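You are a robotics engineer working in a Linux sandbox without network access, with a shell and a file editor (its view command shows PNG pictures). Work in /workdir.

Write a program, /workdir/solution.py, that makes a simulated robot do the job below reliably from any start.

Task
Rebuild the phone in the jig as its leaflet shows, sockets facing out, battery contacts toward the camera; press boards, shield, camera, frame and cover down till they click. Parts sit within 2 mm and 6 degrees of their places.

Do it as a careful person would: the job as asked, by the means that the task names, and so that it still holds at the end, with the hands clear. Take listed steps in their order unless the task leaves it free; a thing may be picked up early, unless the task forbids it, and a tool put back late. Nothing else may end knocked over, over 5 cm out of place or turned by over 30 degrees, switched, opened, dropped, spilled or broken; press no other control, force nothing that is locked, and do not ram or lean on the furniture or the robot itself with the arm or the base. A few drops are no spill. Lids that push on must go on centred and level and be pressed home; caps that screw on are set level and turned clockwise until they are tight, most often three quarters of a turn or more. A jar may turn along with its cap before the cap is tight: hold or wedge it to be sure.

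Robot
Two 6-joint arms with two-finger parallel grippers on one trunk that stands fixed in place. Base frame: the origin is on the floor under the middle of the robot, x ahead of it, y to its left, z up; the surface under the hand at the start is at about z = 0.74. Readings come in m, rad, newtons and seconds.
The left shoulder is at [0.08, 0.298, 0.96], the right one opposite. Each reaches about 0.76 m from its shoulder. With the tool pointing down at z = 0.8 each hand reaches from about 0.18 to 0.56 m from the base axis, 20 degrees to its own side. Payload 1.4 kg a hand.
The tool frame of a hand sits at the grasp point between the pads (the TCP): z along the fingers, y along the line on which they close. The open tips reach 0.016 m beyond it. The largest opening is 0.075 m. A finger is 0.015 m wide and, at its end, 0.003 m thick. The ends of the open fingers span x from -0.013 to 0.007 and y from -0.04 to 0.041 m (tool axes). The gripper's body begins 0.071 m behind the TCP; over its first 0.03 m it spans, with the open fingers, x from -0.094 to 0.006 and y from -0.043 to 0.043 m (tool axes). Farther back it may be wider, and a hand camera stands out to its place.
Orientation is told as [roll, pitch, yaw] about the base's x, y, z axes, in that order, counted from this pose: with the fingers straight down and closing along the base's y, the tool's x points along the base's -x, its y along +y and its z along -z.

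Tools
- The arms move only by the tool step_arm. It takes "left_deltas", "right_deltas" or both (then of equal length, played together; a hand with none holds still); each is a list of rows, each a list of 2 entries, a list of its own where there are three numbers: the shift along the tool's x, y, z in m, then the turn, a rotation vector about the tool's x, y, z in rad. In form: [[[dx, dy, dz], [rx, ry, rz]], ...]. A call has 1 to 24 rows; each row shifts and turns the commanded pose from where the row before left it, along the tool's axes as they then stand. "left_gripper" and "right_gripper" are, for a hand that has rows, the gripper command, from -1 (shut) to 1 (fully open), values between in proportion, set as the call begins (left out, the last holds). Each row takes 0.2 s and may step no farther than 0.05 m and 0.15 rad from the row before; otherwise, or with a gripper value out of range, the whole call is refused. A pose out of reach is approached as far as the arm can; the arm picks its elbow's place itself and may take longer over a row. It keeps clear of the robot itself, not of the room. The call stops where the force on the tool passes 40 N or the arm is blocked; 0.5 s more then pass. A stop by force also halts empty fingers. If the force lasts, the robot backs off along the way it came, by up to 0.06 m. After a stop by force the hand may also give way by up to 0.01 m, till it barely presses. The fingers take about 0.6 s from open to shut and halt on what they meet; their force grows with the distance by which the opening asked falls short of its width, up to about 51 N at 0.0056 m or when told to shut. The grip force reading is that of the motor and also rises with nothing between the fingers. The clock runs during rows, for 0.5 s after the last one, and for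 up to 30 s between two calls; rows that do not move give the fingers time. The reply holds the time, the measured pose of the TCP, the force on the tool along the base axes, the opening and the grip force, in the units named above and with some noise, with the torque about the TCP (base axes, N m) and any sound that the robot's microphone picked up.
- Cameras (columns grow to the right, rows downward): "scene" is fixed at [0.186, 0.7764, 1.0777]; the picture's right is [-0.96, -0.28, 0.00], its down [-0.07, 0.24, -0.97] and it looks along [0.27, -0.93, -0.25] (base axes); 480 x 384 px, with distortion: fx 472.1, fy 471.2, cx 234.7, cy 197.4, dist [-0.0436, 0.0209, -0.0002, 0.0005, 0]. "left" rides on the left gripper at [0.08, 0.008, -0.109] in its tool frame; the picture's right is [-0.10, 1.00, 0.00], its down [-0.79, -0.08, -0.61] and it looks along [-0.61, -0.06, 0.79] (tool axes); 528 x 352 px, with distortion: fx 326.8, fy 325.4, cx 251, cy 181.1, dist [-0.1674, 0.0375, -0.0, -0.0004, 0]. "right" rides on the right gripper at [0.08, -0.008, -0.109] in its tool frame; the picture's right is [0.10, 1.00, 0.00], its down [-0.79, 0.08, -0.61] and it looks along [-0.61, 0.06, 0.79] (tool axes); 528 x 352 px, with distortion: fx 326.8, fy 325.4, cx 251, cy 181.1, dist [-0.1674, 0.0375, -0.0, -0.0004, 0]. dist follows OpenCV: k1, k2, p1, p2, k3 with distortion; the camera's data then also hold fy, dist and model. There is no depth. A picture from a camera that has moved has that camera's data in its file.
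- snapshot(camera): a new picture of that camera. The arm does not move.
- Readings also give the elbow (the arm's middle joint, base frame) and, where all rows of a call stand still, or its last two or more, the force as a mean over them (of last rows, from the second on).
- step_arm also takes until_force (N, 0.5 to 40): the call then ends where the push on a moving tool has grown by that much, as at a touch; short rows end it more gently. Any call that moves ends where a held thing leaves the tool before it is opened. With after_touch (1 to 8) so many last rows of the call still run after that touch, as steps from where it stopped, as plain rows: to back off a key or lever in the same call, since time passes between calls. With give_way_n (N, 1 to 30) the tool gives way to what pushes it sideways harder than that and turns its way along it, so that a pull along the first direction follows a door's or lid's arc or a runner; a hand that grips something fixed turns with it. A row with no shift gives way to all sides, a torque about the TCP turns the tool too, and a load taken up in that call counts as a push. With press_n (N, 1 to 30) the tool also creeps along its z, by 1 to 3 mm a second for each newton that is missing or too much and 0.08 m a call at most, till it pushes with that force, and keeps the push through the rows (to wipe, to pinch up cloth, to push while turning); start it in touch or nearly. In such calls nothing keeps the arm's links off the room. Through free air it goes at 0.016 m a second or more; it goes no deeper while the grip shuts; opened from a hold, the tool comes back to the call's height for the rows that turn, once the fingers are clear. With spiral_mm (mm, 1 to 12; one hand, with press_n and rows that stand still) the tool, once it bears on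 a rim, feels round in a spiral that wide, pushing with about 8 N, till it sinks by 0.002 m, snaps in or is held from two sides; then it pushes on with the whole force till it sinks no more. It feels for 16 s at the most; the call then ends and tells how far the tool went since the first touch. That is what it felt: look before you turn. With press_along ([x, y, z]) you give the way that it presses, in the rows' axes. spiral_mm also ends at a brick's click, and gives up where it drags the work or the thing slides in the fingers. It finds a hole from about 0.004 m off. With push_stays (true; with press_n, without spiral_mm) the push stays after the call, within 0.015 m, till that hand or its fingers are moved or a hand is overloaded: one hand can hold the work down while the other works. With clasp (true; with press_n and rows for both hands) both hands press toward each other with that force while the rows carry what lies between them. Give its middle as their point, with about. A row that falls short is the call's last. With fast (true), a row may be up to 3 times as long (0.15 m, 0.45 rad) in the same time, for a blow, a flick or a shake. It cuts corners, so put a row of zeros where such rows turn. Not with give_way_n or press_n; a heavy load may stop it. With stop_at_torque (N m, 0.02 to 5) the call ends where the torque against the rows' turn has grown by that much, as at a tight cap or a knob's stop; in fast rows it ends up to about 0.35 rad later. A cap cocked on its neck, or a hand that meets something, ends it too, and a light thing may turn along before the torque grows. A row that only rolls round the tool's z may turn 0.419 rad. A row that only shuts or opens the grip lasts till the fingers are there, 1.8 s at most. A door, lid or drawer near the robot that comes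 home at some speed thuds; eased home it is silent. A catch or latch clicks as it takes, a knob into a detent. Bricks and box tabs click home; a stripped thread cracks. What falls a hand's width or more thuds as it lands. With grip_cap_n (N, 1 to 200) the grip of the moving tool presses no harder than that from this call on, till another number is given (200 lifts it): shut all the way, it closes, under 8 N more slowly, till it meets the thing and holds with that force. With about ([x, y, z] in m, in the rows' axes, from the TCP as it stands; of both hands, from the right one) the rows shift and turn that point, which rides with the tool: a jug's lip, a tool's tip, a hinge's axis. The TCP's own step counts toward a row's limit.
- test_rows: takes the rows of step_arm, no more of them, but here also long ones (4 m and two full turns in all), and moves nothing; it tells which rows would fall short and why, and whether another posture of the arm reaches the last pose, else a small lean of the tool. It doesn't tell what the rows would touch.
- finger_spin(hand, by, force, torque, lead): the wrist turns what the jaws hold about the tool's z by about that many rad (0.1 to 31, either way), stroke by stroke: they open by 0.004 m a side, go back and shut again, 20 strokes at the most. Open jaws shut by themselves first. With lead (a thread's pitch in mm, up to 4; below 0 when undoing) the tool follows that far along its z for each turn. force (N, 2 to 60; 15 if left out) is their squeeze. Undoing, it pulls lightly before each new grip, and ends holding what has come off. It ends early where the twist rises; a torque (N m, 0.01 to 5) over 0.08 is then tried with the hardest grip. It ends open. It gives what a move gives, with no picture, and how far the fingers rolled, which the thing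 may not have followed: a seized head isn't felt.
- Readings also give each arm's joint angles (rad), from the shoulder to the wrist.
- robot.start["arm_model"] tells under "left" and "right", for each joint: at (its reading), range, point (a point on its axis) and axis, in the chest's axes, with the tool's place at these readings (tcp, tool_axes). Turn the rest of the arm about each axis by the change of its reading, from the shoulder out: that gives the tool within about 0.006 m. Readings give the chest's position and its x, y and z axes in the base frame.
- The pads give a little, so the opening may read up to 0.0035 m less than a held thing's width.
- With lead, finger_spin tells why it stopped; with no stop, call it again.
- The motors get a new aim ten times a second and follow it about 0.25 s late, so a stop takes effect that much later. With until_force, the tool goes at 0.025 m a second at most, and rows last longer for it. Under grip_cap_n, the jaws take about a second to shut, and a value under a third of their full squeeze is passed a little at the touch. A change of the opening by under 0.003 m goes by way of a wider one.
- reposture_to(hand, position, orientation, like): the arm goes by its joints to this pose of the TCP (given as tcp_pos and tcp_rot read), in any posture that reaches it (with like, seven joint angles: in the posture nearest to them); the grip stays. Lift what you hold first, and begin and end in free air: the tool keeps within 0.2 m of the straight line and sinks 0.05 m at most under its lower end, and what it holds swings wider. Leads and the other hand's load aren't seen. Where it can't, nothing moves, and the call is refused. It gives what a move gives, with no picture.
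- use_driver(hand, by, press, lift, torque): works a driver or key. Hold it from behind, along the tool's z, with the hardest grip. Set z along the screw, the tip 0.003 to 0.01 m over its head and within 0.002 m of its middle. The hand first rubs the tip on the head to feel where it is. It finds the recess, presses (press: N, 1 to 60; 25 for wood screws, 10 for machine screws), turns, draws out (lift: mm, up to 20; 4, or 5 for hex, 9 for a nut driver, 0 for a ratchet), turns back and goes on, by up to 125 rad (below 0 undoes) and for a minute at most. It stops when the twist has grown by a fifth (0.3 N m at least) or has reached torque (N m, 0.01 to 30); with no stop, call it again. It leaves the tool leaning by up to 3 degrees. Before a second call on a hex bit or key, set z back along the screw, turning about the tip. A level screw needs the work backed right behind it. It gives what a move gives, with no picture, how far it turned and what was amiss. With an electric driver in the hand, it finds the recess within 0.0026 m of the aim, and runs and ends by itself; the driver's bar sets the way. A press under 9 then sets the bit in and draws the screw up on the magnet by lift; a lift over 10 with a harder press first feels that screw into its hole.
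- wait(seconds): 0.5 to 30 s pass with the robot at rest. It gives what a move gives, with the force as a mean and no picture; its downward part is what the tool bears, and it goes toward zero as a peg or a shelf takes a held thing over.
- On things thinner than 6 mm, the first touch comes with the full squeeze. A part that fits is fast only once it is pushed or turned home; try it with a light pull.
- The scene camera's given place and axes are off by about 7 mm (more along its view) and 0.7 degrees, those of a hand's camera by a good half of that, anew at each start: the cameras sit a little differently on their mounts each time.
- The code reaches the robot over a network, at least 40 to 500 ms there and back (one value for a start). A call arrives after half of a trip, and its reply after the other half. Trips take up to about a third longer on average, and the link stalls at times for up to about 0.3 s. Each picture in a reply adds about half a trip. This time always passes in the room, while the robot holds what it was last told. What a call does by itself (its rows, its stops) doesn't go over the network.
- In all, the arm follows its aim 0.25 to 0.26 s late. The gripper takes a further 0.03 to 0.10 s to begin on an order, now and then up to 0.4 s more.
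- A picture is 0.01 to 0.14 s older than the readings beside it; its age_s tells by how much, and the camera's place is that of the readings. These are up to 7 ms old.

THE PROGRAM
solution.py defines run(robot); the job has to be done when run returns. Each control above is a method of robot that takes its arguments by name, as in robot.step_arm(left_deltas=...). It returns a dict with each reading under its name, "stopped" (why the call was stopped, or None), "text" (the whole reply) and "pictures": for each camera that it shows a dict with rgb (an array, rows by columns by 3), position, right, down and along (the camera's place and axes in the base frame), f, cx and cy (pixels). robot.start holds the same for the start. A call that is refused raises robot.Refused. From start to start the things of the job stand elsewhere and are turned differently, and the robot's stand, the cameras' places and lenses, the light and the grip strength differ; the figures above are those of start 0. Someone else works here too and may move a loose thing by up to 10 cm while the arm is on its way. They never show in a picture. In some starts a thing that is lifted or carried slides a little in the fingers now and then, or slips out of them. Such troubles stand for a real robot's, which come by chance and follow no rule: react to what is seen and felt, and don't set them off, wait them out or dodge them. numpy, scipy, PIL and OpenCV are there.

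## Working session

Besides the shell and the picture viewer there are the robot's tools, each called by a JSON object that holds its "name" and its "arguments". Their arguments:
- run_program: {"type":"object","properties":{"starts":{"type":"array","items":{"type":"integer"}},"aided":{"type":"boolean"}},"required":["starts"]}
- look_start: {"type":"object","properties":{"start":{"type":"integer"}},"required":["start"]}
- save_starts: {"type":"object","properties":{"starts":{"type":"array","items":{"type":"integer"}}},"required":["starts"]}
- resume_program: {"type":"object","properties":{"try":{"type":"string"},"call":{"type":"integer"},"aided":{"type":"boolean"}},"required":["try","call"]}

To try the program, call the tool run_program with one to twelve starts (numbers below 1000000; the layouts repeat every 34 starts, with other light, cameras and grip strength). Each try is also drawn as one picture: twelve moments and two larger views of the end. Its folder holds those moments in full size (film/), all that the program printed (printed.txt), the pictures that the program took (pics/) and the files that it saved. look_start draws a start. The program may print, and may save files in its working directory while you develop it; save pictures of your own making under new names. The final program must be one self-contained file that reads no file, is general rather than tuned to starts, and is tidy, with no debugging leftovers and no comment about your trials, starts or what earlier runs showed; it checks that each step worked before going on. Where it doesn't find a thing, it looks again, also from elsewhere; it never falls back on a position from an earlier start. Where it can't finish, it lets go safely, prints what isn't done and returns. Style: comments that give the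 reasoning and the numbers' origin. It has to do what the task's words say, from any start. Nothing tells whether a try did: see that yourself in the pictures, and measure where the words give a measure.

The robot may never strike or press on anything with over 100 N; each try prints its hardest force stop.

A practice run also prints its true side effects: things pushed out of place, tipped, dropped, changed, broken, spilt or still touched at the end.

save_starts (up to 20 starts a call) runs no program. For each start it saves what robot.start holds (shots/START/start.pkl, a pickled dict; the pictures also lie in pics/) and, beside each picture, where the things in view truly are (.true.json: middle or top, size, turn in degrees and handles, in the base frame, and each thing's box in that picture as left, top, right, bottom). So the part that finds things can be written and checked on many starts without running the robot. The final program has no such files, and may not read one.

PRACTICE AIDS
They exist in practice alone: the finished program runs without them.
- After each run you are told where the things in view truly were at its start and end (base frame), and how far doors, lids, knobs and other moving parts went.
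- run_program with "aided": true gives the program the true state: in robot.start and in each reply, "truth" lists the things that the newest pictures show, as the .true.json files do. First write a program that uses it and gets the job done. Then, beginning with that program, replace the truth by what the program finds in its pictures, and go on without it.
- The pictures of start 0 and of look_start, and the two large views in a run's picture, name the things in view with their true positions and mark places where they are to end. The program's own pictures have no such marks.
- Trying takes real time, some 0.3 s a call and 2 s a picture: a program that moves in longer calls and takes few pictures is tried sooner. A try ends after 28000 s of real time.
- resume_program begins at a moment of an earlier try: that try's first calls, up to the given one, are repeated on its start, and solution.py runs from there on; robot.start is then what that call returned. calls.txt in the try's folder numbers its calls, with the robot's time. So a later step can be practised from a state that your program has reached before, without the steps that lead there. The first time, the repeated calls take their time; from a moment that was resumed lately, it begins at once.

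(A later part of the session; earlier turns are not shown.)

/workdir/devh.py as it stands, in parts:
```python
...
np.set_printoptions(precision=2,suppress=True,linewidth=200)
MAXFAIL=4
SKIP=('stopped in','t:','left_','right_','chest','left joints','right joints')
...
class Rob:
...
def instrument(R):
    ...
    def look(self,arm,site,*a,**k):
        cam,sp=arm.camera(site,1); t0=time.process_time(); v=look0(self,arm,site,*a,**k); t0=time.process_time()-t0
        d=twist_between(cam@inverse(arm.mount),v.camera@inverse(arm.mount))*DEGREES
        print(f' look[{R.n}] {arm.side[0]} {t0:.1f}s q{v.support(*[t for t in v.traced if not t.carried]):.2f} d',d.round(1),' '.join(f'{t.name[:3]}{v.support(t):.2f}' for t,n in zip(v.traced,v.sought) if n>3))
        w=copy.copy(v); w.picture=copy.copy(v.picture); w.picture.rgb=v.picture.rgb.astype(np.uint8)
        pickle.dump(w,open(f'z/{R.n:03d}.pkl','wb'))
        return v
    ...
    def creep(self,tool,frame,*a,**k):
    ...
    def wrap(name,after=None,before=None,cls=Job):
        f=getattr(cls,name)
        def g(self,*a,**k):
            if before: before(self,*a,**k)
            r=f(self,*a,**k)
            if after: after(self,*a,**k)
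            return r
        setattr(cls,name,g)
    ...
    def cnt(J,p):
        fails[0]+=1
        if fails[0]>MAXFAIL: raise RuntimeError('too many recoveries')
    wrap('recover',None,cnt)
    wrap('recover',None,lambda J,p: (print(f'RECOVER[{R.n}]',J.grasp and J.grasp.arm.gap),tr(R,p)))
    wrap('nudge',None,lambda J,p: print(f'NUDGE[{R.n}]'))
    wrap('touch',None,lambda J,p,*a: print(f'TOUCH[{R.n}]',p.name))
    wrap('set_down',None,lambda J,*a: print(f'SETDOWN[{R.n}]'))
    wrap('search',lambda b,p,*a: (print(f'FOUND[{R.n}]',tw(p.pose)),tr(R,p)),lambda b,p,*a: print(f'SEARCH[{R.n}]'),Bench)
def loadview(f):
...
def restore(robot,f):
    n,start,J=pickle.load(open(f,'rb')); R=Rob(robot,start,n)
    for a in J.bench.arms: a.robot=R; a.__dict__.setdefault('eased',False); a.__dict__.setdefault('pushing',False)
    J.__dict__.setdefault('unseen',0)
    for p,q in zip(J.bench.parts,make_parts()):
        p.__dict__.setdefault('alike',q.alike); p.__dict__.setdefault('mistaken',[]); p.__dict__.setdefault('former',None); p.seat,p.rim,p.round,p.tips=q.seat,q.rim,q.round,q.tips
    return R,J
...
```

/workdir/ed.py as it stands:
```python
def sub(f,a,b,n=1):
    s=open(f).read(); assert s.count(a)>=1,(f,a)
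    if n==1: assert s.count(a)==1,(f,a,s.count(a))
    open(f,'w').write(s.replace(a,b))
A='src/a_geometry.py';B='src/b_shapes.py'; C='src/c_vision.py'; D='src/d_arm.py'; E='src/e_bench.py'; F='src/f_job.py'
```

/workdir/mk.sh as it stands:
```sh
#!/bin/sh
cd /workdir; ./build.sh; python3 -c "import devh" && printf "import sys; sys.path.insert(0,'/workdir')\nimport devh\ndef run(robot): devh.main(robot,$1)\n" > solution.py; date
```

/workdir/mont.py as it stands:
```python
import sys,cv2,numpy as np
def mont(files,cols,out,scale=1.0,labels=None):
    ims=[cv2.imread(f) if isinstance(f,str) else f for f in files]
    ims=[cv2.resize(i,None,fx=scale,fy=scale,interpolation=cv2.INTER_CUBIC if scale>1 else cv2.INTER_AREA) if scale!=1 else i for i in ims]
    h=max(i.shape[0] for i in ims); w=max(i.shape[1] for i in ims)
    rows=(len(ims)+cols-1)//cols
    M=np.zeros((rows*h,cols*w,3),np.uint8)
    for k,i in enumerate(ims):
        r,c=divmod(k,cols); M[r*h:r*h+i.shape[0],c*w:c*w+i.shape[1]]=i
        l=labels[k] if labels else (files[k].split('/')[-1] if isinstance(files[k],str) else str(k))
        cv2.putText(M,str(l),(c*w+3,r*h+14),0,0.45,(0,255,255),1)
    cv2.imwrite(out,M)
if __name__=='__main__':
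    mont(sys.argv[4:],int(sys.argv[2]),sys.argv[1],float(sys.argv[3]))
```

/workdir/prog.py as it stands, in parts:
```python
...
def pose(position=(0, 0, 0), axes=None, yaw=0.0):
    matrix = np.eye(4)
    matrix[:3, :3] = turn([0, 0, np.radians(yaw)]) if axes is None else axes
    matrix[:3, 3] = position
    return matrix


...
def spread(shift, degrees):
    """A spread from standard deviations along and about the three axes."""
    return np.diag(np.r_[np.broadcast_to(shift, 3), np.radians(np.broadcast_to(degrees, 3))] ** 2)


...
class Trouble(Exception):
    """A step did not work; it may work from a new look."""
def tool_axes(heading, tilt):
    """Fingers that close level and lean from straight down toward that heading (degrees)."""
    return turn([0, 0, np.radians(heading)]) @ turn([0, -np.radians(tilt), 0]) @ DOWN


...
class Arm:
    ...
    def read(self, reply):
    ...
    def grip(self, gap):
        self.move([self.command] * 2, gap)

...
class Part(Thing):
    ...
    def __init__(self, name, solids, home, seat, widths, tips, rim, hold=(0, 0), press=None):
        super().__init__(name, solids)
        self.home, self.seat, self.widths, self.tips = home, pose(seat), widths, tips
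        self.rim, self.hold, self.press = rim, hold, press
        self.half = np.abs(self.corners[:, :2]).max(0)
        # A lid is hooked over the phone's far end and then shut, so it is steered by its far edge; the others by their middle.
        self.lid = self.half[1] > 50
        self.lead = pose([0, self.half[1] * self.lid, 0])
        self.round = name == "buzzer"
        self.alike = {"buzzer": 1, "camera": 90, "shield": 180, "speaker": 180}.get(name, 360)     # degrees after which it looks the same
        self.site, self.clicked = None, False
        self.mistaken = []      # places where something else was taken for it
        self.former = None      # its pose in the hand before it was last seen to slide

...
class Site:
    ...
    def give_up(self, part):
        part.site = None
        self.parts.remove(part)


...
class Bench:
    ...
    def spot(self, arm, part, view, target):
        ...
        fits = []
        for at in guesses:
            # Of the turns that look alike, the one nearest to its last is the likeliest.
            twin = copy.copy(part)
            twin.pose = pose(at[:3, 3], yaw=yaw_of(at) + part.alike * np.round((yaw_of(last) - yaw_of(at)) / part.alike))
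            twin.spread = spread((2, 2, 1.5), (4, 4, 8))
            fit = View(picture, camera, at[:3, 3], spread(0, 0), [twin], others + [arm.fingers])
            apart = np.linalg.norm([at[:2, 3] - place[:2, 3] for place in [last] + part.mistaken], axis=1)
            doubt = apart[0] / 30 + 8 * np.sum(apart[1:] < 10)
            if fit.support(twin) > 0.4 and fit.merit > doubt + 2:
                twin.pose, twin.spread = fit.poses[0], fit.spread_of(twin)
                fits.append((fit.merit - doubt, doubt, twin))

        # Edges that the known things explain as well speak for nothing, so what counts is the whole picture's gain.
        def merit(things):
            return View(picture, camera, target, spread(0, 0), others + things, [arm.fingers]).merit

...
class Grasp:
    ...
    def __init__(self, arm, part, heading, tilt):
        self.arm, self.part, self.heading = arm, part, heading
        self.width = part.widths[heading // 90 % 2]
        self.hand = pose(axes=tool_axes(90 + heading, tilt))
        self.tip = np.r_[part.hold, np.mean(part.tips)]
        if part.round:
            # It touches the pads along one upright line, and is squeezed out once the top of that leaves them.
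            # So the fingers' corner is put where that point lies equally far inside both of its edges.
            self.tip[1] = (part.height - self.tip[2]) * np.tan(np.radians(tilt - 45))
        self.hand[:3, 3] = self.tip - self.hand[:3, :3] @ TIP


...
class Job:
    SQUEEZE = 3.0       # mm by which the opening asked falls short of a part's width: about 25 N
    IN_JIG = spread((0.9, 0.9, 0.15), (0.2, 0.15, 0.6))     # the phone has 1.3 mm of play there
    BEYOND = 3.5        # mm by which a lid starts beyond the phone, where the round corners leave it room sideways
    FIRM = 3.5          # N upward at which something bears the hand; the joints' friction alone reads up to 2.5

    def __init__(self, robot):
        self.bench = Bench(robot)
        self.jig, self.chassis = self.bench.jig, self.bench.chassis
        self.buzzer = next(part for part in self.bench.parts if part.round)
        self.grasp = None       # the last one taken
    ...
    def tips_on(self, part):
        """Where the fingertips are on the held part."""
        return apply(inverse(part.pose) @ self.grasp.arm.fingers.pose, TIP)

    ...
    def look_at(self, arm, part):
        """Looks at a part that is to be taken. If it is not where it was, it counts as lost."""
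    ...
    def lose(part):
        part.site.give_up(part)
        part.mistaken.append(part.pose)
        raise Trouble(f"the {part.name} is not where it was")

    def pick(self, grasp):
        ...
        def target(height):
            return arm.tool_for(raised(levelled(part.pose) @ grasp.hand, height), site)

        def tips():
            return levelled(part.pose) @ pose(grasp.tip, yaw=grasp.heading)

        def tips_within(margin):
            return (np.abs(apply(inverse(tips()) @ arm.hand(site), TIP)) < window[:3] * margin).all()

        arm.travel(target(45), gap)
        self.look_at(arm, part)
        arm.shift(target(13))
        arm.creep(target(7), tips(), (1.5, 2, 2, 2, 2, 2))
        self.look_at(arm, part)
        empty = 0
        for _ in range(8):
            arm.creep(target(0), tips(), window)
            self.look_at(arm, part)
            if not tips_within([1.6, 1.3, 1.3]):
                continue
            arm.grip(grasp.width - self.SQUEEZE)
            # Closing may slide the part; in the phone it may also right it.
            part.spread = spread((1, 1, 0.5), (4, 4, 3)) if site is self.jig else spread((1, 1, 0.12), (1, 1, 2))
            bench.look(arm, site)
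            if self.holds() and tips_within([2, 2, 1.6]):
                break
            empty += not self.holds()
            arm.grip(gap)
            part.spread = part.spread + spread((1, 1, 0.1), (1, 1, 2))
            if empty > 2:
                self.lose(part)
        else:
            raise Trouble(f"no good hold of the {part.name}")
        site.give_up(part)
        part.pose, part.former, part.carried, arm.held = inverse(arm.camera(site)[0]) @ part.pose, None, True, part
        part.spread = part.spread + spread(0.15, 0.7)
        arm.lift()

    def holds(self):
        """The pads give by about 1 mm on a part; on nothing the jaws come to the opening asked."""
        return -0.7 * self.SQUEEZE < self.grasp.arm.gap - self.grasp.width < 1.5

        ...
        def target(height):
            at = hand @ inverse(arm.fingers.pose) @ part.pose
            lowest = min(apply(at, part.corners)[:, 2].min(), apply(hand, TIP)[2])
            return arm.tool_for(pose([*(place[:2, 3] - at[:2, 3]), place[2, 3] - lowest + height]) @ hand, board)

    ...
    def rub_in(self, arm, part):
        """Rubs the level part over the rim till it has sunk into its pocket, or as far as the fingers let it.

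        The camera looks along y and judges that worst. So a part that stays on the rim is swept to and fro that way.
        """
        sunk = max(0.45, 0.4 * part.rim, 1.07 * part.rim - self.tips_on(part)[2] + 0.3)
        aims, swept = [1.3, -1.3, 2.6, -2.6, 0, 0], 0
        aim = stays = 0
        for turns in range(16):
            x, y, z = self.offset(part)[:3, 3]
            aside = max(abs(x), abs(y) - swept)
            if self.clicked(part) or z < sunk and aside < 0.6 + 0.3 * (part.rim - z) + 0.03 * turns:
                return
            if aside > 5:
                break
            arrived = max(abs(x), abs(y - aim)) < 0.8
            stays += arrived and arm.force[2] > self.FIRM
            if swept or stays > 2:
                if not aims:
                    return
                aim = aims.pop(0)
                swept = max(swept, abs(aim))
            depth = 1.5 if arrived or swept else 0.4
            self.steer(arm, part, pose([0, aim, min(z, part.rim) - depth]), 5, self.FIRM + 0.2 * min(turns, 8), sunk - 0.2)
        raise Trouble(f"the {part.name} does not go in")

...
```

```bash
cd /workdir; grep -v '^$\|^  weigh' runs/053*/printed.txt | cut -c1-260 | sed -n '70,170p'
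```

```text
the buzzer does not go in
RECOVER[312] 9.9
   TRUTH[312] buzzer xy [0.9 2.3] yaw 6.0 tilt 7 [0.768, 0.775] chassis [0.623, 0.048, 0.767] -90.0
  relax[313] F3.5 (-0.1 1.4 2.9|-0.2)
  lift[317] F3.5 (-0.1 1.4 2.9|-0.2) (-0.4 1.8 3.7|-2.3) (-0.7 0.6 7.4|-2.0) (1.6 -1.7 19.5|-2.9) (-0.2 -0.9 33.7|-1.0)
.ck 317 t=469.3 real=241
hover[317]  edge [ 1.7 -0.2 34.5 -5.4  2.4  4.7] F [ 0.3  0.1 -1. ] tips [-0.2 -1.   0.5] 9.9
SETDOWN[317]
 look[319] l 0.2s q0.68 d [-0.2  1.7 -1.4  0.2  0.2  0.1] whi0.69 ear0.58 spe0.86 fin0.82 buz0.68
  creep[325] (0.7 5.2 18.9) (0.2 -2.6 1.6) (0.2 -1.2 1.1) (0.2 -1.1 1.2) (0.3 -1.0 1.2) (0.2 0.2 -0.1) rot [-0.5 -0.4 -0.2]
 look[326] l 0.2s q0.53 d [-0.6 -0.5  0.5  0.   0.  -0.1] whi0.53 ear0.51 por0.35 spe0.83 fin0.75 buz0.52
  creep[328] (1.1 -0.4 6.4) (-0.3 -1.8 -0.2) (-0.8 -1.1 0.1) rot [-1.  -0.2 -0.2]
 look[329] l 0.3s q0.48 d [-0.1  0.3 -0.4  0.1  0.1  0.1] whi0.49 ear0.44 por0.35 spe0.64 fin0.76 buz0.58
  lift[333] F2.1 (0.8 -0.7 1.4|-2.0) (3.8 -1.1 8.0|-1.0) (6.5 -1.6 31.5|-3.0)
pick[333] buzzer left 0 50
 look[335] l 0.2s q0.72 d [ 0.1 -1.1  0.6  0.  -0.2 -0.1] whi0.72 ear0.62 spe0.82 buz0.80 fin0.76
  creep[340] (2.2 2.8 19.6) (1.3 -2.6 4.6) (0.4 -4.9 -1.9) (1.1 -2.5 0.1) (0.4 1.0 1.0) rot [-0.1  0.2 -0.1]
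 look[341] l 0.3s q0.54 d [ 0.   0.4 -0.6 -0.   0.   0.1] whi0.54 ear0.50 por0.37 spe0.81 buz0.65 fin0.66
  creep[345] (-0.4 1.1 7.3) (-0.5 1.1 2.5) (0.0 1.3 2.0) (-0.4 1.0 0.6) (-0.5 0.8 0.1) rot [-0.7 -0.3 -0.1]
 look[346] l 0.2s q0.45 d [-0.2  0.   0.1  0.   0.1 -0. ] whi0.47 ear0.40 por0.33 spe0.53 buz0.58 fin0.65
 look[348] l 0.6s q0.43 d [ 0.1 -0.1 -0.  -0.   0.   0. ] whi0.47 ear0.34 por0.33 spe0.50 buz0.36 fin0.73
  creep[356] (1.6 -3.5 -1.2) (1.3 -3.4 -1.6) (1.1 -2.2 -1.3) (1.2 -0.1 0.8) (-0.3 1.7 1.4) (-0.8 1.1 0.7) (-0.4 0.9 0.4) (-0.4 0.8 0.2) rot [-0.2  0.2 -0.1]
 look[357] l 0.2s q0.43 d [-0.1  0.3 -0.3  0.1  0.  -0. ] whi0.47 ear0.37 por0.34 spe0.47 buz0.31 fin0.65
 look[358] l 0.5s q0.43 d [-0.1  0.1 -0.2  0.   0.  -0. ] whi0.47 ear0.37 por0.33 spe0.48 buz0.46 fin0.66
  creep[363] (-0.0 5.1 -0.0) (-0.2 3.6 -1.2) (-0.4 3.5 -1.1) (-2.2 2.3 -1.2) (-0.9 0.2 -1.1) (-0.4 -0.0 -0.6) rot [-0.6  0.5  0.5]
 look[364] l 0.5s q0.39 d [-0.1  0.1 -0.8 -0.   0.1  0. ] whi0.42 ear0.36 por0.26 spe0.49 buz0.53 fin0.71
 look[365] l 0.5s q0.40 d [-0.2  0.1 -0.4 -0.   0.   0. ] whi0.42 ear0.35 por0.30 spe0.50 buz0.54 fin0.71
  creep[375] (-0.3 1.6 -1.5) (-0.3 1.3 -1.4) (0.0 0.1 -1.7) (0.1 -1.6 -1.7) (-0.3 -1.9 -2.1) (0.1 -2.5 -1.6) (-0.0 -2.2 -1.6) (1.7 -2.3 -1.8) (1.1 -1.4 -0.7) (1.1 -1.6 -1.0) (1.3 -0.1 0.1) rot [-0.6  0.4  0.2]
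 look[376] l 0.2s q0.46 d [-0.2 -0.3 -0.   0.   0.   0. ] whi0.49 ear0.39 por0.35 spe0.54 buz0.50 fin0.72
  creep[380] (1.6 0.2 0.4) (0.3 0.2 0.6) (0.3 0.2 0.6) (-0.2 0.3 0.7) (-0.8 0.7 0.5) rot [-0.7  0.2  0.3]
 look[381] l 0.2s q0.46 d [-0.1 -0.1 -0.2  0.  -0.   0.1] whi0.48 ear0.41 por0.35 spe0.53 buz0.53 fin0.67
  creep[388] (-0.8 0.9 0.5) (-0.9 1.1 0.6) (0.0 1.2 1.0) (0.3 1.1 0.7) (0.3 1.1 0.8) (0.1 1.1 0.8) (0.2 0.9 0.7) (-0.4 0.2 -0.2) rot [-0.8 -0.   0.2]
 look[389] l 0.2s q0.46 d [ 0.1 -0.1  0.2 -0.  -0.   0.1] whi0.48 ear0.38 por0.36 spe0.53 buz0.44 fin0.66
 look[391] l 0.3s q0.44 d [-0.1 -0.2 -0.2  0.   0.  -0. ] whi0.48 ear0.38 por0.36 spe0.52 buz0.02 fin0.75
  creep[392] (0.0 0.6 0.3) rot [-0.9 -0.1  0.1]
 look[393] l 0.3s q0.45 d [-0.   0.  -0.2 -0.  -0.1  0. ] whi0.50 ear0.40 por0.36 spe0.53 buz0.03 fin0.67
 look[394] l 0.3s q0.45 d [-0.  -0.  -0.1 -0.  -0.   0. ] whi0.49 ear0.42 por0.37 spe0.53 buz0.03 fin0.67
the buzzer is not where it was
RECOVER[394] 18.9
   TRUTH[394] buzzer xy [-241.2  163.3] yaw 160.0 tilt 0 [0.74, 0.745] chassis [0.623, 0.048, 0.767] -90.0
  lift[396] F-0.9 (4.4 -0.6 12.4|-2.3) (5.6 -1.7 32.9|-2.9)
SEARCH[396]
 look[398] l 0.2s q0.61 d [ 1.1 -0.   5.   0.5 -0.1 -0.2] whi0.65 ear0.40 fin0.67
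 look[400] l 0.2s q0.61 d [-0.7 -1.6  1.9 -0.  -0.   0.1] whi0.60 ear0.47 por0.71 fin0.63
 look[402] l 0.2s q0.70 d [ 0.6  0.   0.7 -0.2  0.1 -0.3] whi0.67 ear0.72 spe0.83 fin0.68
 look[404] l 0.2s q0.70 d [ 1.8 -0.4  0.6 -0.  -0.1 -0.1] whi0.72 ear0.33 por0.60 spe0.83 fin0.73
 look[406] l 0.2s q0.70 d [-1.7 -0.   0.1 -0.3 -0.1 -0. ] whi0.70 ear0.64 fin0.57
 look[408] l 0.3s q0.57 d [-0.8 -3.   0.9  0.   0.4 -0.3] jig0.46 cha0.63 fin0.78
 look[410] l 0.1s q0.17 d [-1.4 -1.  -0.8  0.1  0.1 -0.3] whi0.17 fin0.68
 look[412] l 0.2s q0.77 d [ 1.5 -0.2 -1.7 -0.   0.2  0.1] whi0.79 ear0.70 por0.62 spe0.83 fin0.59
 look[414] l 0.2s q0.59 d [-0.4  0.4 -2.   0.5 -0.3 -0.2] whi0.55 ear0.57 por0.54 spe0.85 fin0.70
 look[416] l 0.1s q0.64 d [-4.8 -1.3 -2.3 -0.3  0.4 -0.1] whi0.64 fin0.66
 look[418] l 0.3s q0.64 d [-1.9 -2.5  0.4  0.2  0.4 -0.4] jig0.48 cha0.72 fin0.75
 look[420] l 0.2s q0.51 d [ 3.3  2.2 -0.9  0.1 -0.3  0.3] whi0.37 ear0.70 por0.71 spe0.89 fin0.80
 look[422] l 0.1s q0.60 d [ 0.2 -0.8  0.7 -0.1  0.  -0.1] whi0.61 ear0.54 fin0.74
the buzzer is not to be found
RECOVER[422] 74.6
   TRUTH[422] buzzer xy [-241.2  163.3] yaw 160.0 tilt 0 [0.74, 0.745] chassis [0.623, 0.048, 0.767] -90.0
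SEARCH[422]
 look[424] l 0.2s q0.62 d [-0.1  0.2 -0.3 -0.   0.   0.1] whi0.64 ear0.41 spe0.78 fin0.68
 look[426] l 0.2s q0.60 d [ 0.4  0.2  0.6 -0.   0.  -0. ] whi0.60 ear0.48 por0.71 fin0.63
 look[428] l 0.2s q0.69 d [ 0.  -0.  -0.3  0.   0.1 -0.1] whi0.66 ear0.68 spe0.84 fin0.68
 look[430] l 0.2s q0.71 d [ 0.2  0.2  0.3 -0.  -0.1 -0.1] whi0.74 ear0.32 por0.60 spe0.81 fin0.74
 look[432] l 0.1s q0.71 d [-1.   0.3 -0.1 -0.   0.2  0. ] whi0.71 ear0.68 fin0.58
 look[434] l 0.3s q0.60 d [ 0.6 -0.3  0.6  0.1 -0.  -0. ] jig0.47 cha0.69 fin0.78
 look[436] l 0.1s q0.63 d [-4.  -0.4  0.1  0.2  0.3 -0.1] whi0.63 fin0.67
 look[438] l 0.2s q0.76 d [ 0.3 -0.4 -0.3  0.1  0.   0. ] whi0.78 ear0.66 por0.64 spe0.83 fin0.58
 look[440] l 0.2s q0.58 d [ 0.3 -0.1 -0.5  0.1 -0.1  0.1] whi0.52 ear0.59 por0.58 spe0.85 fin0.71
 look[442] l 0.1s q0.64 d [-0.  -0.2  0.  -0.1  0.1 -0. ] whi0.64 fin0.65
 look[444] l 0.2s q0.64 d [-0.2  0.1  0.3  0.1  0.1 -0.1] jig0.47 cha0.72 fin0.74
 look[446] l 0.1s q0.50 d [-0.  -0.6 -0.2 -0.1  0.1  0. ] whi0.36 ear0.77 por0.70 spe0.88 fin0.82
 look[448] l 0.1s q0.57 d [ 0.2  0.9  0.3  0.  -0.   0.1] whi0.58 ear0.48 fin0.72
the buzzer is not to be found
RECOVER[448] 74.6
   TRUTH[448] buzzer xy [-241.2  163.3] yaw 160.0 tilt 0 [0.74, 0.745] chassis [0.623, 0.048, 0.767] -90.0
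SEARCH[448]
 look[450] l 0.1s q0.63 d [-0.6 -0.2 -0.7 -0.   0.1 -0. ] whi0.65 ear0.41 spe0.90 fin0.69
 look[452] l 0.1s q0.61 d [ 0.5 -0.   0.5  0.  -0.  -0. ] whi0.61 ear0.51 por0.67 fin0.66
 look[454] l 0.1s q0.69 d [-0.  -0.   0.4 -0.1  0.1  0. ] whi0.66 ear0.71 spe0.84 fin0.68
 look[456] l 0.1s q0.70 d [ 0.8 -0.2  0.3 -0.  -0.1 -0. ] whi0.73 ear0.36 por0.59 spe0.81 fin0.73
 look[458] l 0.2s q0.68 d [-1.1 -1.2 -1.   0.   0.1 -0.1] whi0.68 ear0.65 fin0.58
 look[460] l 0.2s q0.59 d [ 0.3  0.1  0.8  0.  -0.   0. ] jig0.46 cha0.66 fin0.80
 look[462] l 0.1s q0.65 d [ 0.8 -0.1  0.8  0.1 -0.   0. ] whi0.65 fin0.68
 look[464] l 0.2s q0.77 d [ 0.1 -0.2 -0.2  0.1 -0.  -0.1] whi0.79 ear0.68 por0.65 spe0.84 fin0.60
 look[466] l 0.2s q0.58 d [-0.   0.4 -0.5  0.1 -0.   0. ] whi0.54 ear0.56 por0.54 spe0.84 fin0.70
 look[468] l 0.1s q0.63 d [ 0.7  0.2  0.  -0.  -0.   0. ] whi0.63 fin0.63
 look[470] l 0.2s q0.63 d [-1.1 -1.1 -0.5  0.1  0.1 -0.1] jig0.50 cha0.70 fin0.75
 look[472] l 0.1s q0.51 d [ 0.7 -0.3  0.5 -0.1 -0.2  0. ] whi0.39 ear0.67 por0.68 spe0.89 fin0.79
 look[474] l 0.1s q0.58 d [-0.3 -0.4 -0.4 -0.1  0.1 -0.1] whi0.59 ear0.51 fin0.72
the buzzer is not to be found
RECOVER[474] 74.6
   TRUTH[474] buzzer xy [-241.2  163.3] yaw 160.0 tilt 0 [0.74, 0.745] chassis [0.623, 0.048, 0.767] -90.0
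Traceback (most recent call last):
  File "/workdir/devh.py", line 150, in main
    if J.bench.parts[i] not in J.bench.built: J.install(J.bench.parts[i])
                                              ~~~~~~~~~^^^^^^^^^^^^^^^^^^
  File "/workdir/devh.py", line 105, in g
    r=f(self,*a,**k)
  File "/workdir/prog.py", line 1749, in install
    self.recover(part)
    ~~~~~~~~~~~~^^^^^^
```

```bash
cd /workdir; cat zz.py; grep -n "def buzzer_shape" -A8 src/b_shapes.py; grep -n "def chassis_shape" -A32 src/b_shapes.py; grep -n "def fingers_shape" -A22 src/b_shapes.py
```

```text
"""zz.py RUN name|- mode half_x half_y scale cols looks..."""
import sys,glob
from devh import *
from mont import mont
run,name,mode,hx,hy,sc,cols=sys.argv[1:8]
ims=[zoom(loadview(glob.glob(f'runs/{run}*/z/{int(k):03d}.pkl')[0]),None if name=='-' else name,(int(hx),int(hy)),float(sc),mode) for k in sys.argv[8:]]
mont(ims,int(cols),'v/m.png',1,sys.argv[8:])
129:def buzzer_shape():
130-    return [disc(5.35, 0, 4.45, (140, 112, 60, 1), (80, 65, 31, 1)), disc(3.65, 4.45, 4.45, CHIP, CHIP)]
131-
132-
133-def earphone_shape():
134-    return [block(span(4.4, 6.9), 0, 4.7, (50, 82, 126), (34, 51, 75)), patch(span(3.45, 1.65, -0.45, -3.3), 4.7, (125, 105, 60, 1))]
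135-
136-
137-def camera_shape():
90:def chassis_shape():
91-    gold, bed, rib, rib_side = (160, 128, 70), (62, 62, 52), (43, 43, 39), (26, 26, 23)
92-    pockets = [(span(6, 8.65, -17.5, 46.5), 0), (span(7.5, 7.5, 0, 46.2), 0), (span(7.1, 7.1, 17.2, 46.85), 7.1),
93-               (span(13.5, 7.85, -10.4, -48.05), 0), (span(10, 7.85, 14.05, -48.05), 0), (span(21, 24.05, -4.45, -15.6), 0)]
94-    bevelled = [(3.1, 0, 0.85), (3.6, 0, 0.85), (4.9, 0, 0.1)]
95-    return [block(span(27.4, 57.5), 0, 3.1, (39, 38, 35), rib_side, 6.6),
96-            *wall(span(27.4, 57.5), 6.6, [(3.1, 0, 1.3), (4.2, 0, 1.3), (5.1, 0.9, 1.3)], rib, rib_side),
97-            *(piece for limits, radius in pockets for piece in wall(limits, radius, bevelled, rib, rib_side)),
98-            block((-24.7, 24.7, 10.9, 35.6), 3.1, 5, bed, DARK), block((18.6, 24.7, -19.1, 10.9), 3.1, 5, bed, DARK),
99-            patch(span(20.15, 23.2, -4.45, -15.6), 3.11, (135, 137, 135)),
100-            patch(span(15.6, 12.6, -4.4, -15.1), 3.14, (160, 162, 160), 1.5),
101-            patch(span(1.9, 1.05, -17.5, 46.5), 3.14, gold), patch(span(2.45, 1.05, 0, 46.2), 3.14, gold),
102-            patch(span(4.9, 1.05, -10.4, -48.05), 3.14, gold), patch(span(3.5, 1.05, 14.05, -48.05), 3.14, gold)]
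103-
104-
105-def white_board_shape():
106-    posts = [(2.8, 4.35, -56, -14), (3.3, 3.3, 40, -14), (5.8, 3.85, 22, -60), (6.35, 4.1, 34, 56),
107-             (3.85, 3.8, -8, -14), (8.4, 3.8, -42, -60), (16.9, 7.1, -46, 54.4), (1.85, 5.9, -24.55, 29.2)]
108-    return [block(span(84.55, 84.55), 0, 5.6, (165, 165, 162), (100, 104, 95), 5.6),
109-            *(block(span(*post), 5.6, 13.5, PINK, PINK_SIDE) for post in posts)]
110-
111-
112-def grey_board_shape():
113-    return [block(span(84.65, 99.8), 0, 5.6, (105, 108, 112, 1), (70, 72, 75, 1), 5.6),
114-            block(span(15, 12.1, 0, -76), 5.6, 13.5, PINK, PINK_SIDE)]
115-
116-
117-def logic_shape():
118-    teal, teal_side, fence = (42, 78, 72), (34, 60, 54), (150, 150, 140, 1)
119-    return [block((-24.55, 24.55, 2.05, 27.1), 0, 0.75, teal, teal_side), block((18.45, 24.55, -27.1, 2.05), 0, 0.75, teal, teal_side),
120-            block(span(8, 7.1, 13, 14.85), 0.75, 3.1, SILVER, SILVER_SIDE),
121-            block(span(8.2, 6, -11.1, 14.85), 0.75, 2.4, fence, fence), patch(span(7.8, 5.6, -11.1, 14.85), 2.4, (38, 42, 42))]
122-
181:def fingers_shape(gap):
182-    """Both fingers along the tool's axes; their side toward the camera is flat, at x = 6.5."""
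183-    grey = (52, 54, 53)
184-    # For each cross section: z, x of the back, how far the inner face recedes, thickness.
185-    sections = [(16, -5.8, 0, 2.8), (-10.6, -28, 0.6, 6.9), (-45, -61.8, 3.5, 18.4), (-80, -90, 3.5, 23)]
186-    solids = []
187-    for side in BOTH:
188-        rings = [[(back, side * (gap / 2 + inner), z), (6.5, side * (gap / 2 + inner), z),
189-                  (6.5, side * (gap / 2 + inner + thick), z), (back, side * (gap / 2 + inner + 1), z)]
190-                 for z, back, inner, thick in sections]
191-        tip, shank, base = (Solid([upper, lower], grey, grey) for lower, upper in zip(rings, rings[1:]))
192-        shank.edges, base.edges = shank.edges[8:], base.edges[:0]       # the base only hides things
193-        solids += [tip, shank, base]
194-    return solids
195-
196-
197-class Thing:
198-    """A shape, its pose and the spread of that. The pose of what a hand carries is in its camera's axes."""
199-
200-    def __init__(self, name, solids):
201-        self.name = name
202-        self.pose, self.spread, self.carried = None, np.zeros((6, 6)), False
203-        self.reshape(solids)
```

```bash
cd /workdir; python3 zz.py 053 - pd 45 40 5 2 211 213 329 341 346 348 357 358 365 381 389 391
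```

```text
(no output)
```

View /workdir/v/m.png

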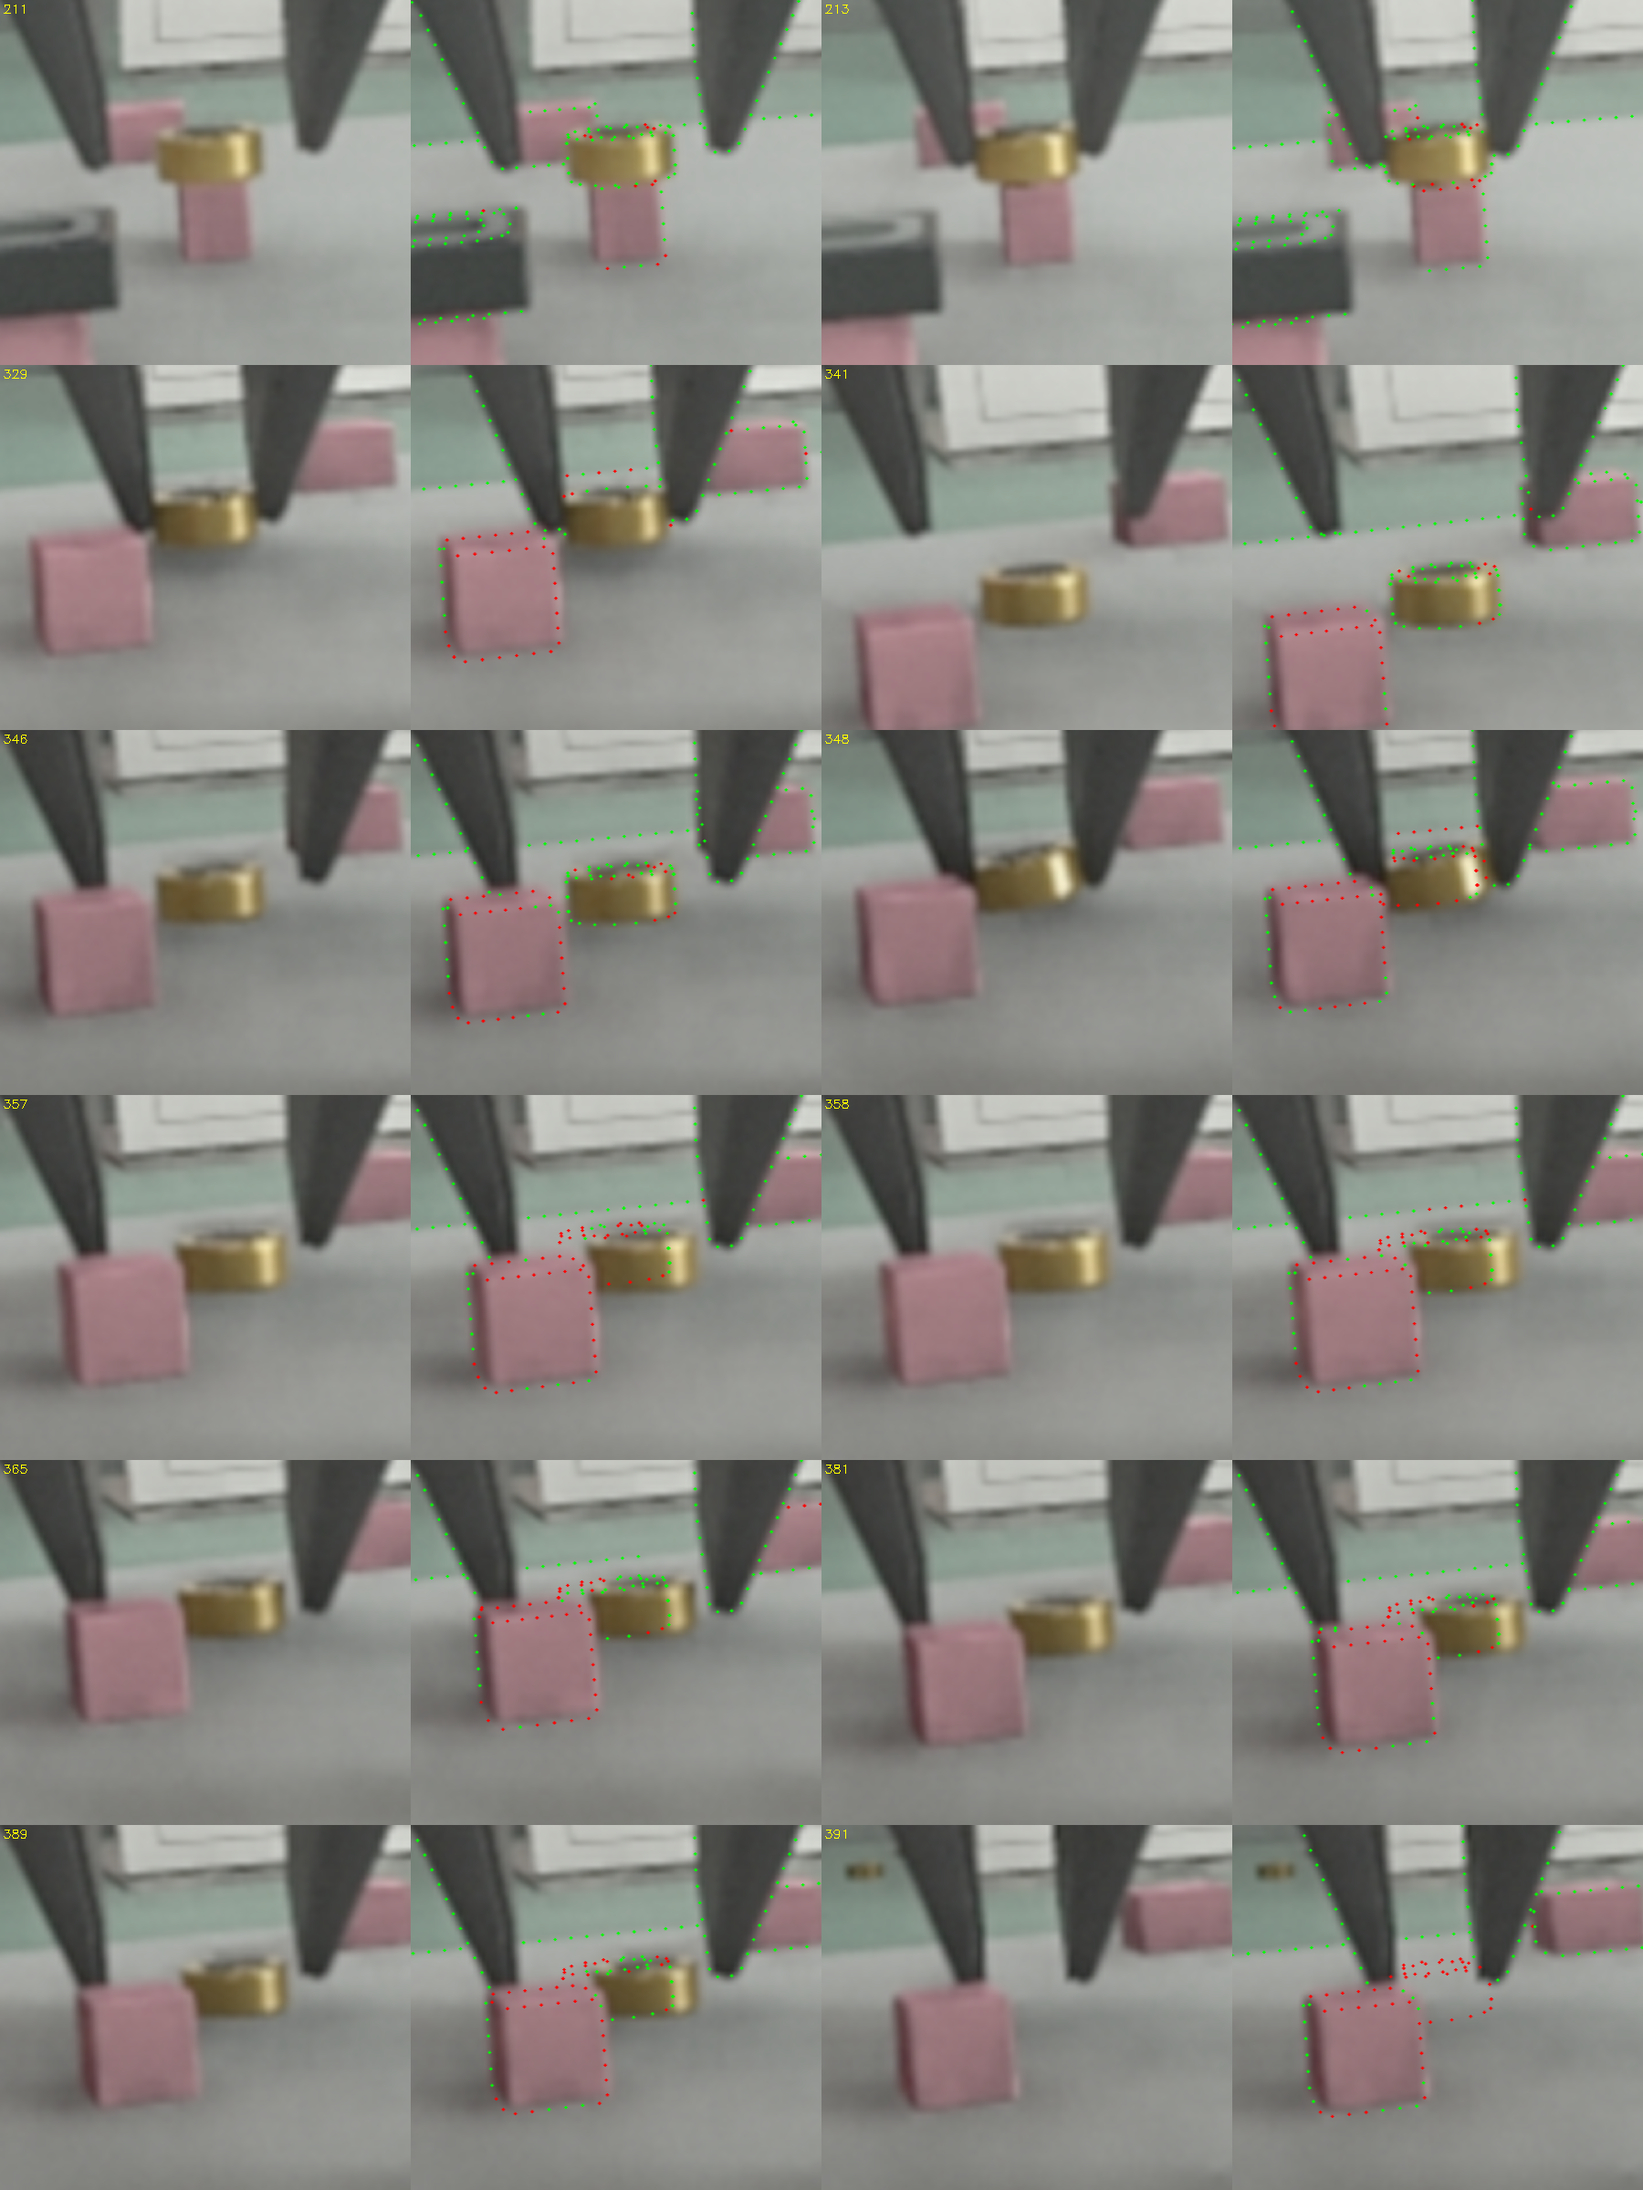

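```bash
cd /workdir; python3 - <<'EOF'
from ed import *
s=open(F).read()
i=s.index("        empty = 0\n"); j=s.index("        site.give_up(part)\n        part.pose, part.former")
s=s[:i]+'''        for _ in range(8):
            arm.creep(target(0), tips(), window)
            self.look_at(arm, part)
            if tips_within([1.6, 1.3, 1.3]):
                break
        else:
            raise Trouble(f"the fingers do not come to rest at the {part.name}")
        arm.grip(grasp.width - grasp.squeeze)
        # Closing may slide the part; in the phone it may also right it.
        part.spread = spread((1, 1, 0.5), (4, 4, 3)) if site is self.jig else spread((1, 1, 0.12), (1, 1, 2))
        bench.look(arm, site)
        part.misses = 0 if self.holds() else part.misses + 1
        if part.misses or not tips_within([2, 2, 1.6]):
            # From down here the camera cannot tell how far it has been pushed, so the next try starts from above.
            arm.grip(gap)
            part.spread = part.spread + spread((2, 2, 0.1), (1, 1, 4))
            if part.misses > 1:
                self.lose(part)
            raise Trouble(f"no good hold of the {part.name}")
'''+s[j:]
open(F,'w').write(s)
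sub(F,'''    SQUEEZE = 3.0       # mm by which the opening asked falls short of a part's width: about 25 N
''','')
sub(F,'''        self.hand = pose(axes=tool_axes(90 + heading, tilt))
        self.tip =''','''        self.squeeze = 3.0      # mm by which the opening asked falls short of that, at 9 N a mm
        self.hand = pose(axes=tool_axes(90 + heading, tilt))
        self.tip =''')
sub(F,'''            # So the fingers' corner is put where that point lies equally far inside both of its edges.
            self.tip[1] = (part.height - self.tip[2]) * np.tan(np.radians(tilt - 45))
''','''            # So the fingers' corner is put where that point lies equally far inside both of its edges.
            # Half of the squeeze leaves a quarter of the energy with which it would then be shot away.
            self.tip[1], self.squeeze = (part.height - self.tip[2]) * np.tan(np.radians(tilt - 45)), 1.5
''')
sub(F,'''        """The pads give by about 1 mm on a part; on nothing the jaws come to the opening asked."""
        return -0.7 * self.SQUEEZE <''','''        """On a part the pads give by about a third of the squeeze; on nothing the jaws come to the opening asked."""
        return -0.75 * self.grasp.squeeze <''')
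sub(F,'''        sunk = max(0.45, 0.4 * part.rim, 1.07 * part.rim - self.tips_on(part)[2] + 0.3)
        aims, swept''','''        aims, swept''')
sub(F,'''            aside = max(abs(x), abs(y) - swept)
''','''            aside = max(abs(x), abs(y) - swept)
            sunk = max(0.45, 0.4 * part.rim, 1.07 * part.rim - self.tips_on(part)[2] + 0.3)
''')
sub(E,'''        self.mistaken = []      # places where something else was taken for it
''','''        self.misses = 0         # how many times running the jaws have shut on nothing where it was seen
        self.mistaken = []      # places where something else was taken for it
''')
sub(E,"8 * np.sum(apart[1:] < 10)","8 * np.sum(apart[1:] < 6)")
sub('devh.py',"p.__dict__.setdefault('former',None);","p.__dict__.setdefault('former',None); p.__dict__.setdefault('misses',0);")
sub('devh.py',"    J.__dict__.setdefault('unseen',0)\n","    J.__dict__.setdefault('unseen',0)\n    if J.grasp: J.grasp.__dict__.setdefault('squeeze',3.0)\n")
sub('devh.py',"""    wrap('search',""","""    def cnt2(b,p):
        cnt2.n=getattr(cnt2,'n',0)+1
        if cnt2.n>MAXSEARCH: raise RuntimeError('too many searches')
    wrap('search',None,cnt2,Bench)
    wrap('search',""")
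sub('devh.py',"MAXFAIL=4","MAXFAIL=6; MAXSEARCH=2")
EOF
grep -n "SQUEEZE" src/*; grep -h "gap\|gripper" runs/053*/calls.txt | head -5;  ./mk.sh "'/workdir/runs/043_start55/ck_197.pkl',range(3,10)"
```

```text
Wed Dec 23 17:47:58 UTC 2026
```

{"name": "resume_program", "arguments": {"try": "043_start55", "call": 197, "aided": true}}

```text
start 55: the program ran to its end; ended at 1631 s after 885 calls; force stops 0; side effects: none; picture: runs/054_start55/film.png
truly, at the start (base frame, m): blue earphone socket middle [0.498, 0.278, 0.756], turned -77.0 degrees; round gold buzzer motor middle [0.519, 0.185, 0.756], turned -77.0 degrees; black ringer speaker middle [0.47, 0.192, 0.756], turned -77.0 degrees; slim black battery middle [0.451, -0.143, 0.757], turned 22.0 degrees; teal logic board middle [0.553, 0.28, 0.756], turned -77.0 degrees; silver shield cover middle [0.586, 0.206, 0.753], turned -77.0 degrees; square camera module middle [0.509, 0.232, 0.758], turned -77.0 degrees; green port board middle [0.457, 0.255, 0.756], turned -77.0 degrees; white middle frame middle [0.53, -0.062, 0.755], turned -68.0 degrees; red back cover middle [0.562, -0.148, 0.755], turned -68.0 degrees; white parts board middle [0.524, 0.227, 0.747], turned -77.0 degrees; black spares board middle [0.553, 0.453, 0.747], turned -90.0 degrees; grey parts board middle [0.522, -0.115, 0.749], turned -68.0 degrees; stripped grey chassis middle [0.623, 0.048, 0.767], turned -90.0 degrees
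truly, at the end (base frame, m): teal logic board middle [0.632, 0.048, 0.77], turned -90.0 degrees; square camera module middle [0.669, 0.048, 0.771], turned -89.0 degrees; white middle frame middle [0.623, 0.048, 0.77], turned -90.0 degrees; red back cover middle [0.623, 0.048, 0.773], turned -90.0 degrees; stripped grey chassis middle [0.623, 0.048, 0.767], turned -90.0 degrees; grey parts board middle [0.522, -0.115, 0.749], turned -68.0 degrees; white parts board middle [0.524, 0.227, 0.747], turned -77.0 degrees; phone rebuild leaflet middle [0.878, 0.05, 0.873], turned -82.0 degrees; black spares board middle [0.553, 0.453, 0.747], turned -90.0 degrees
```

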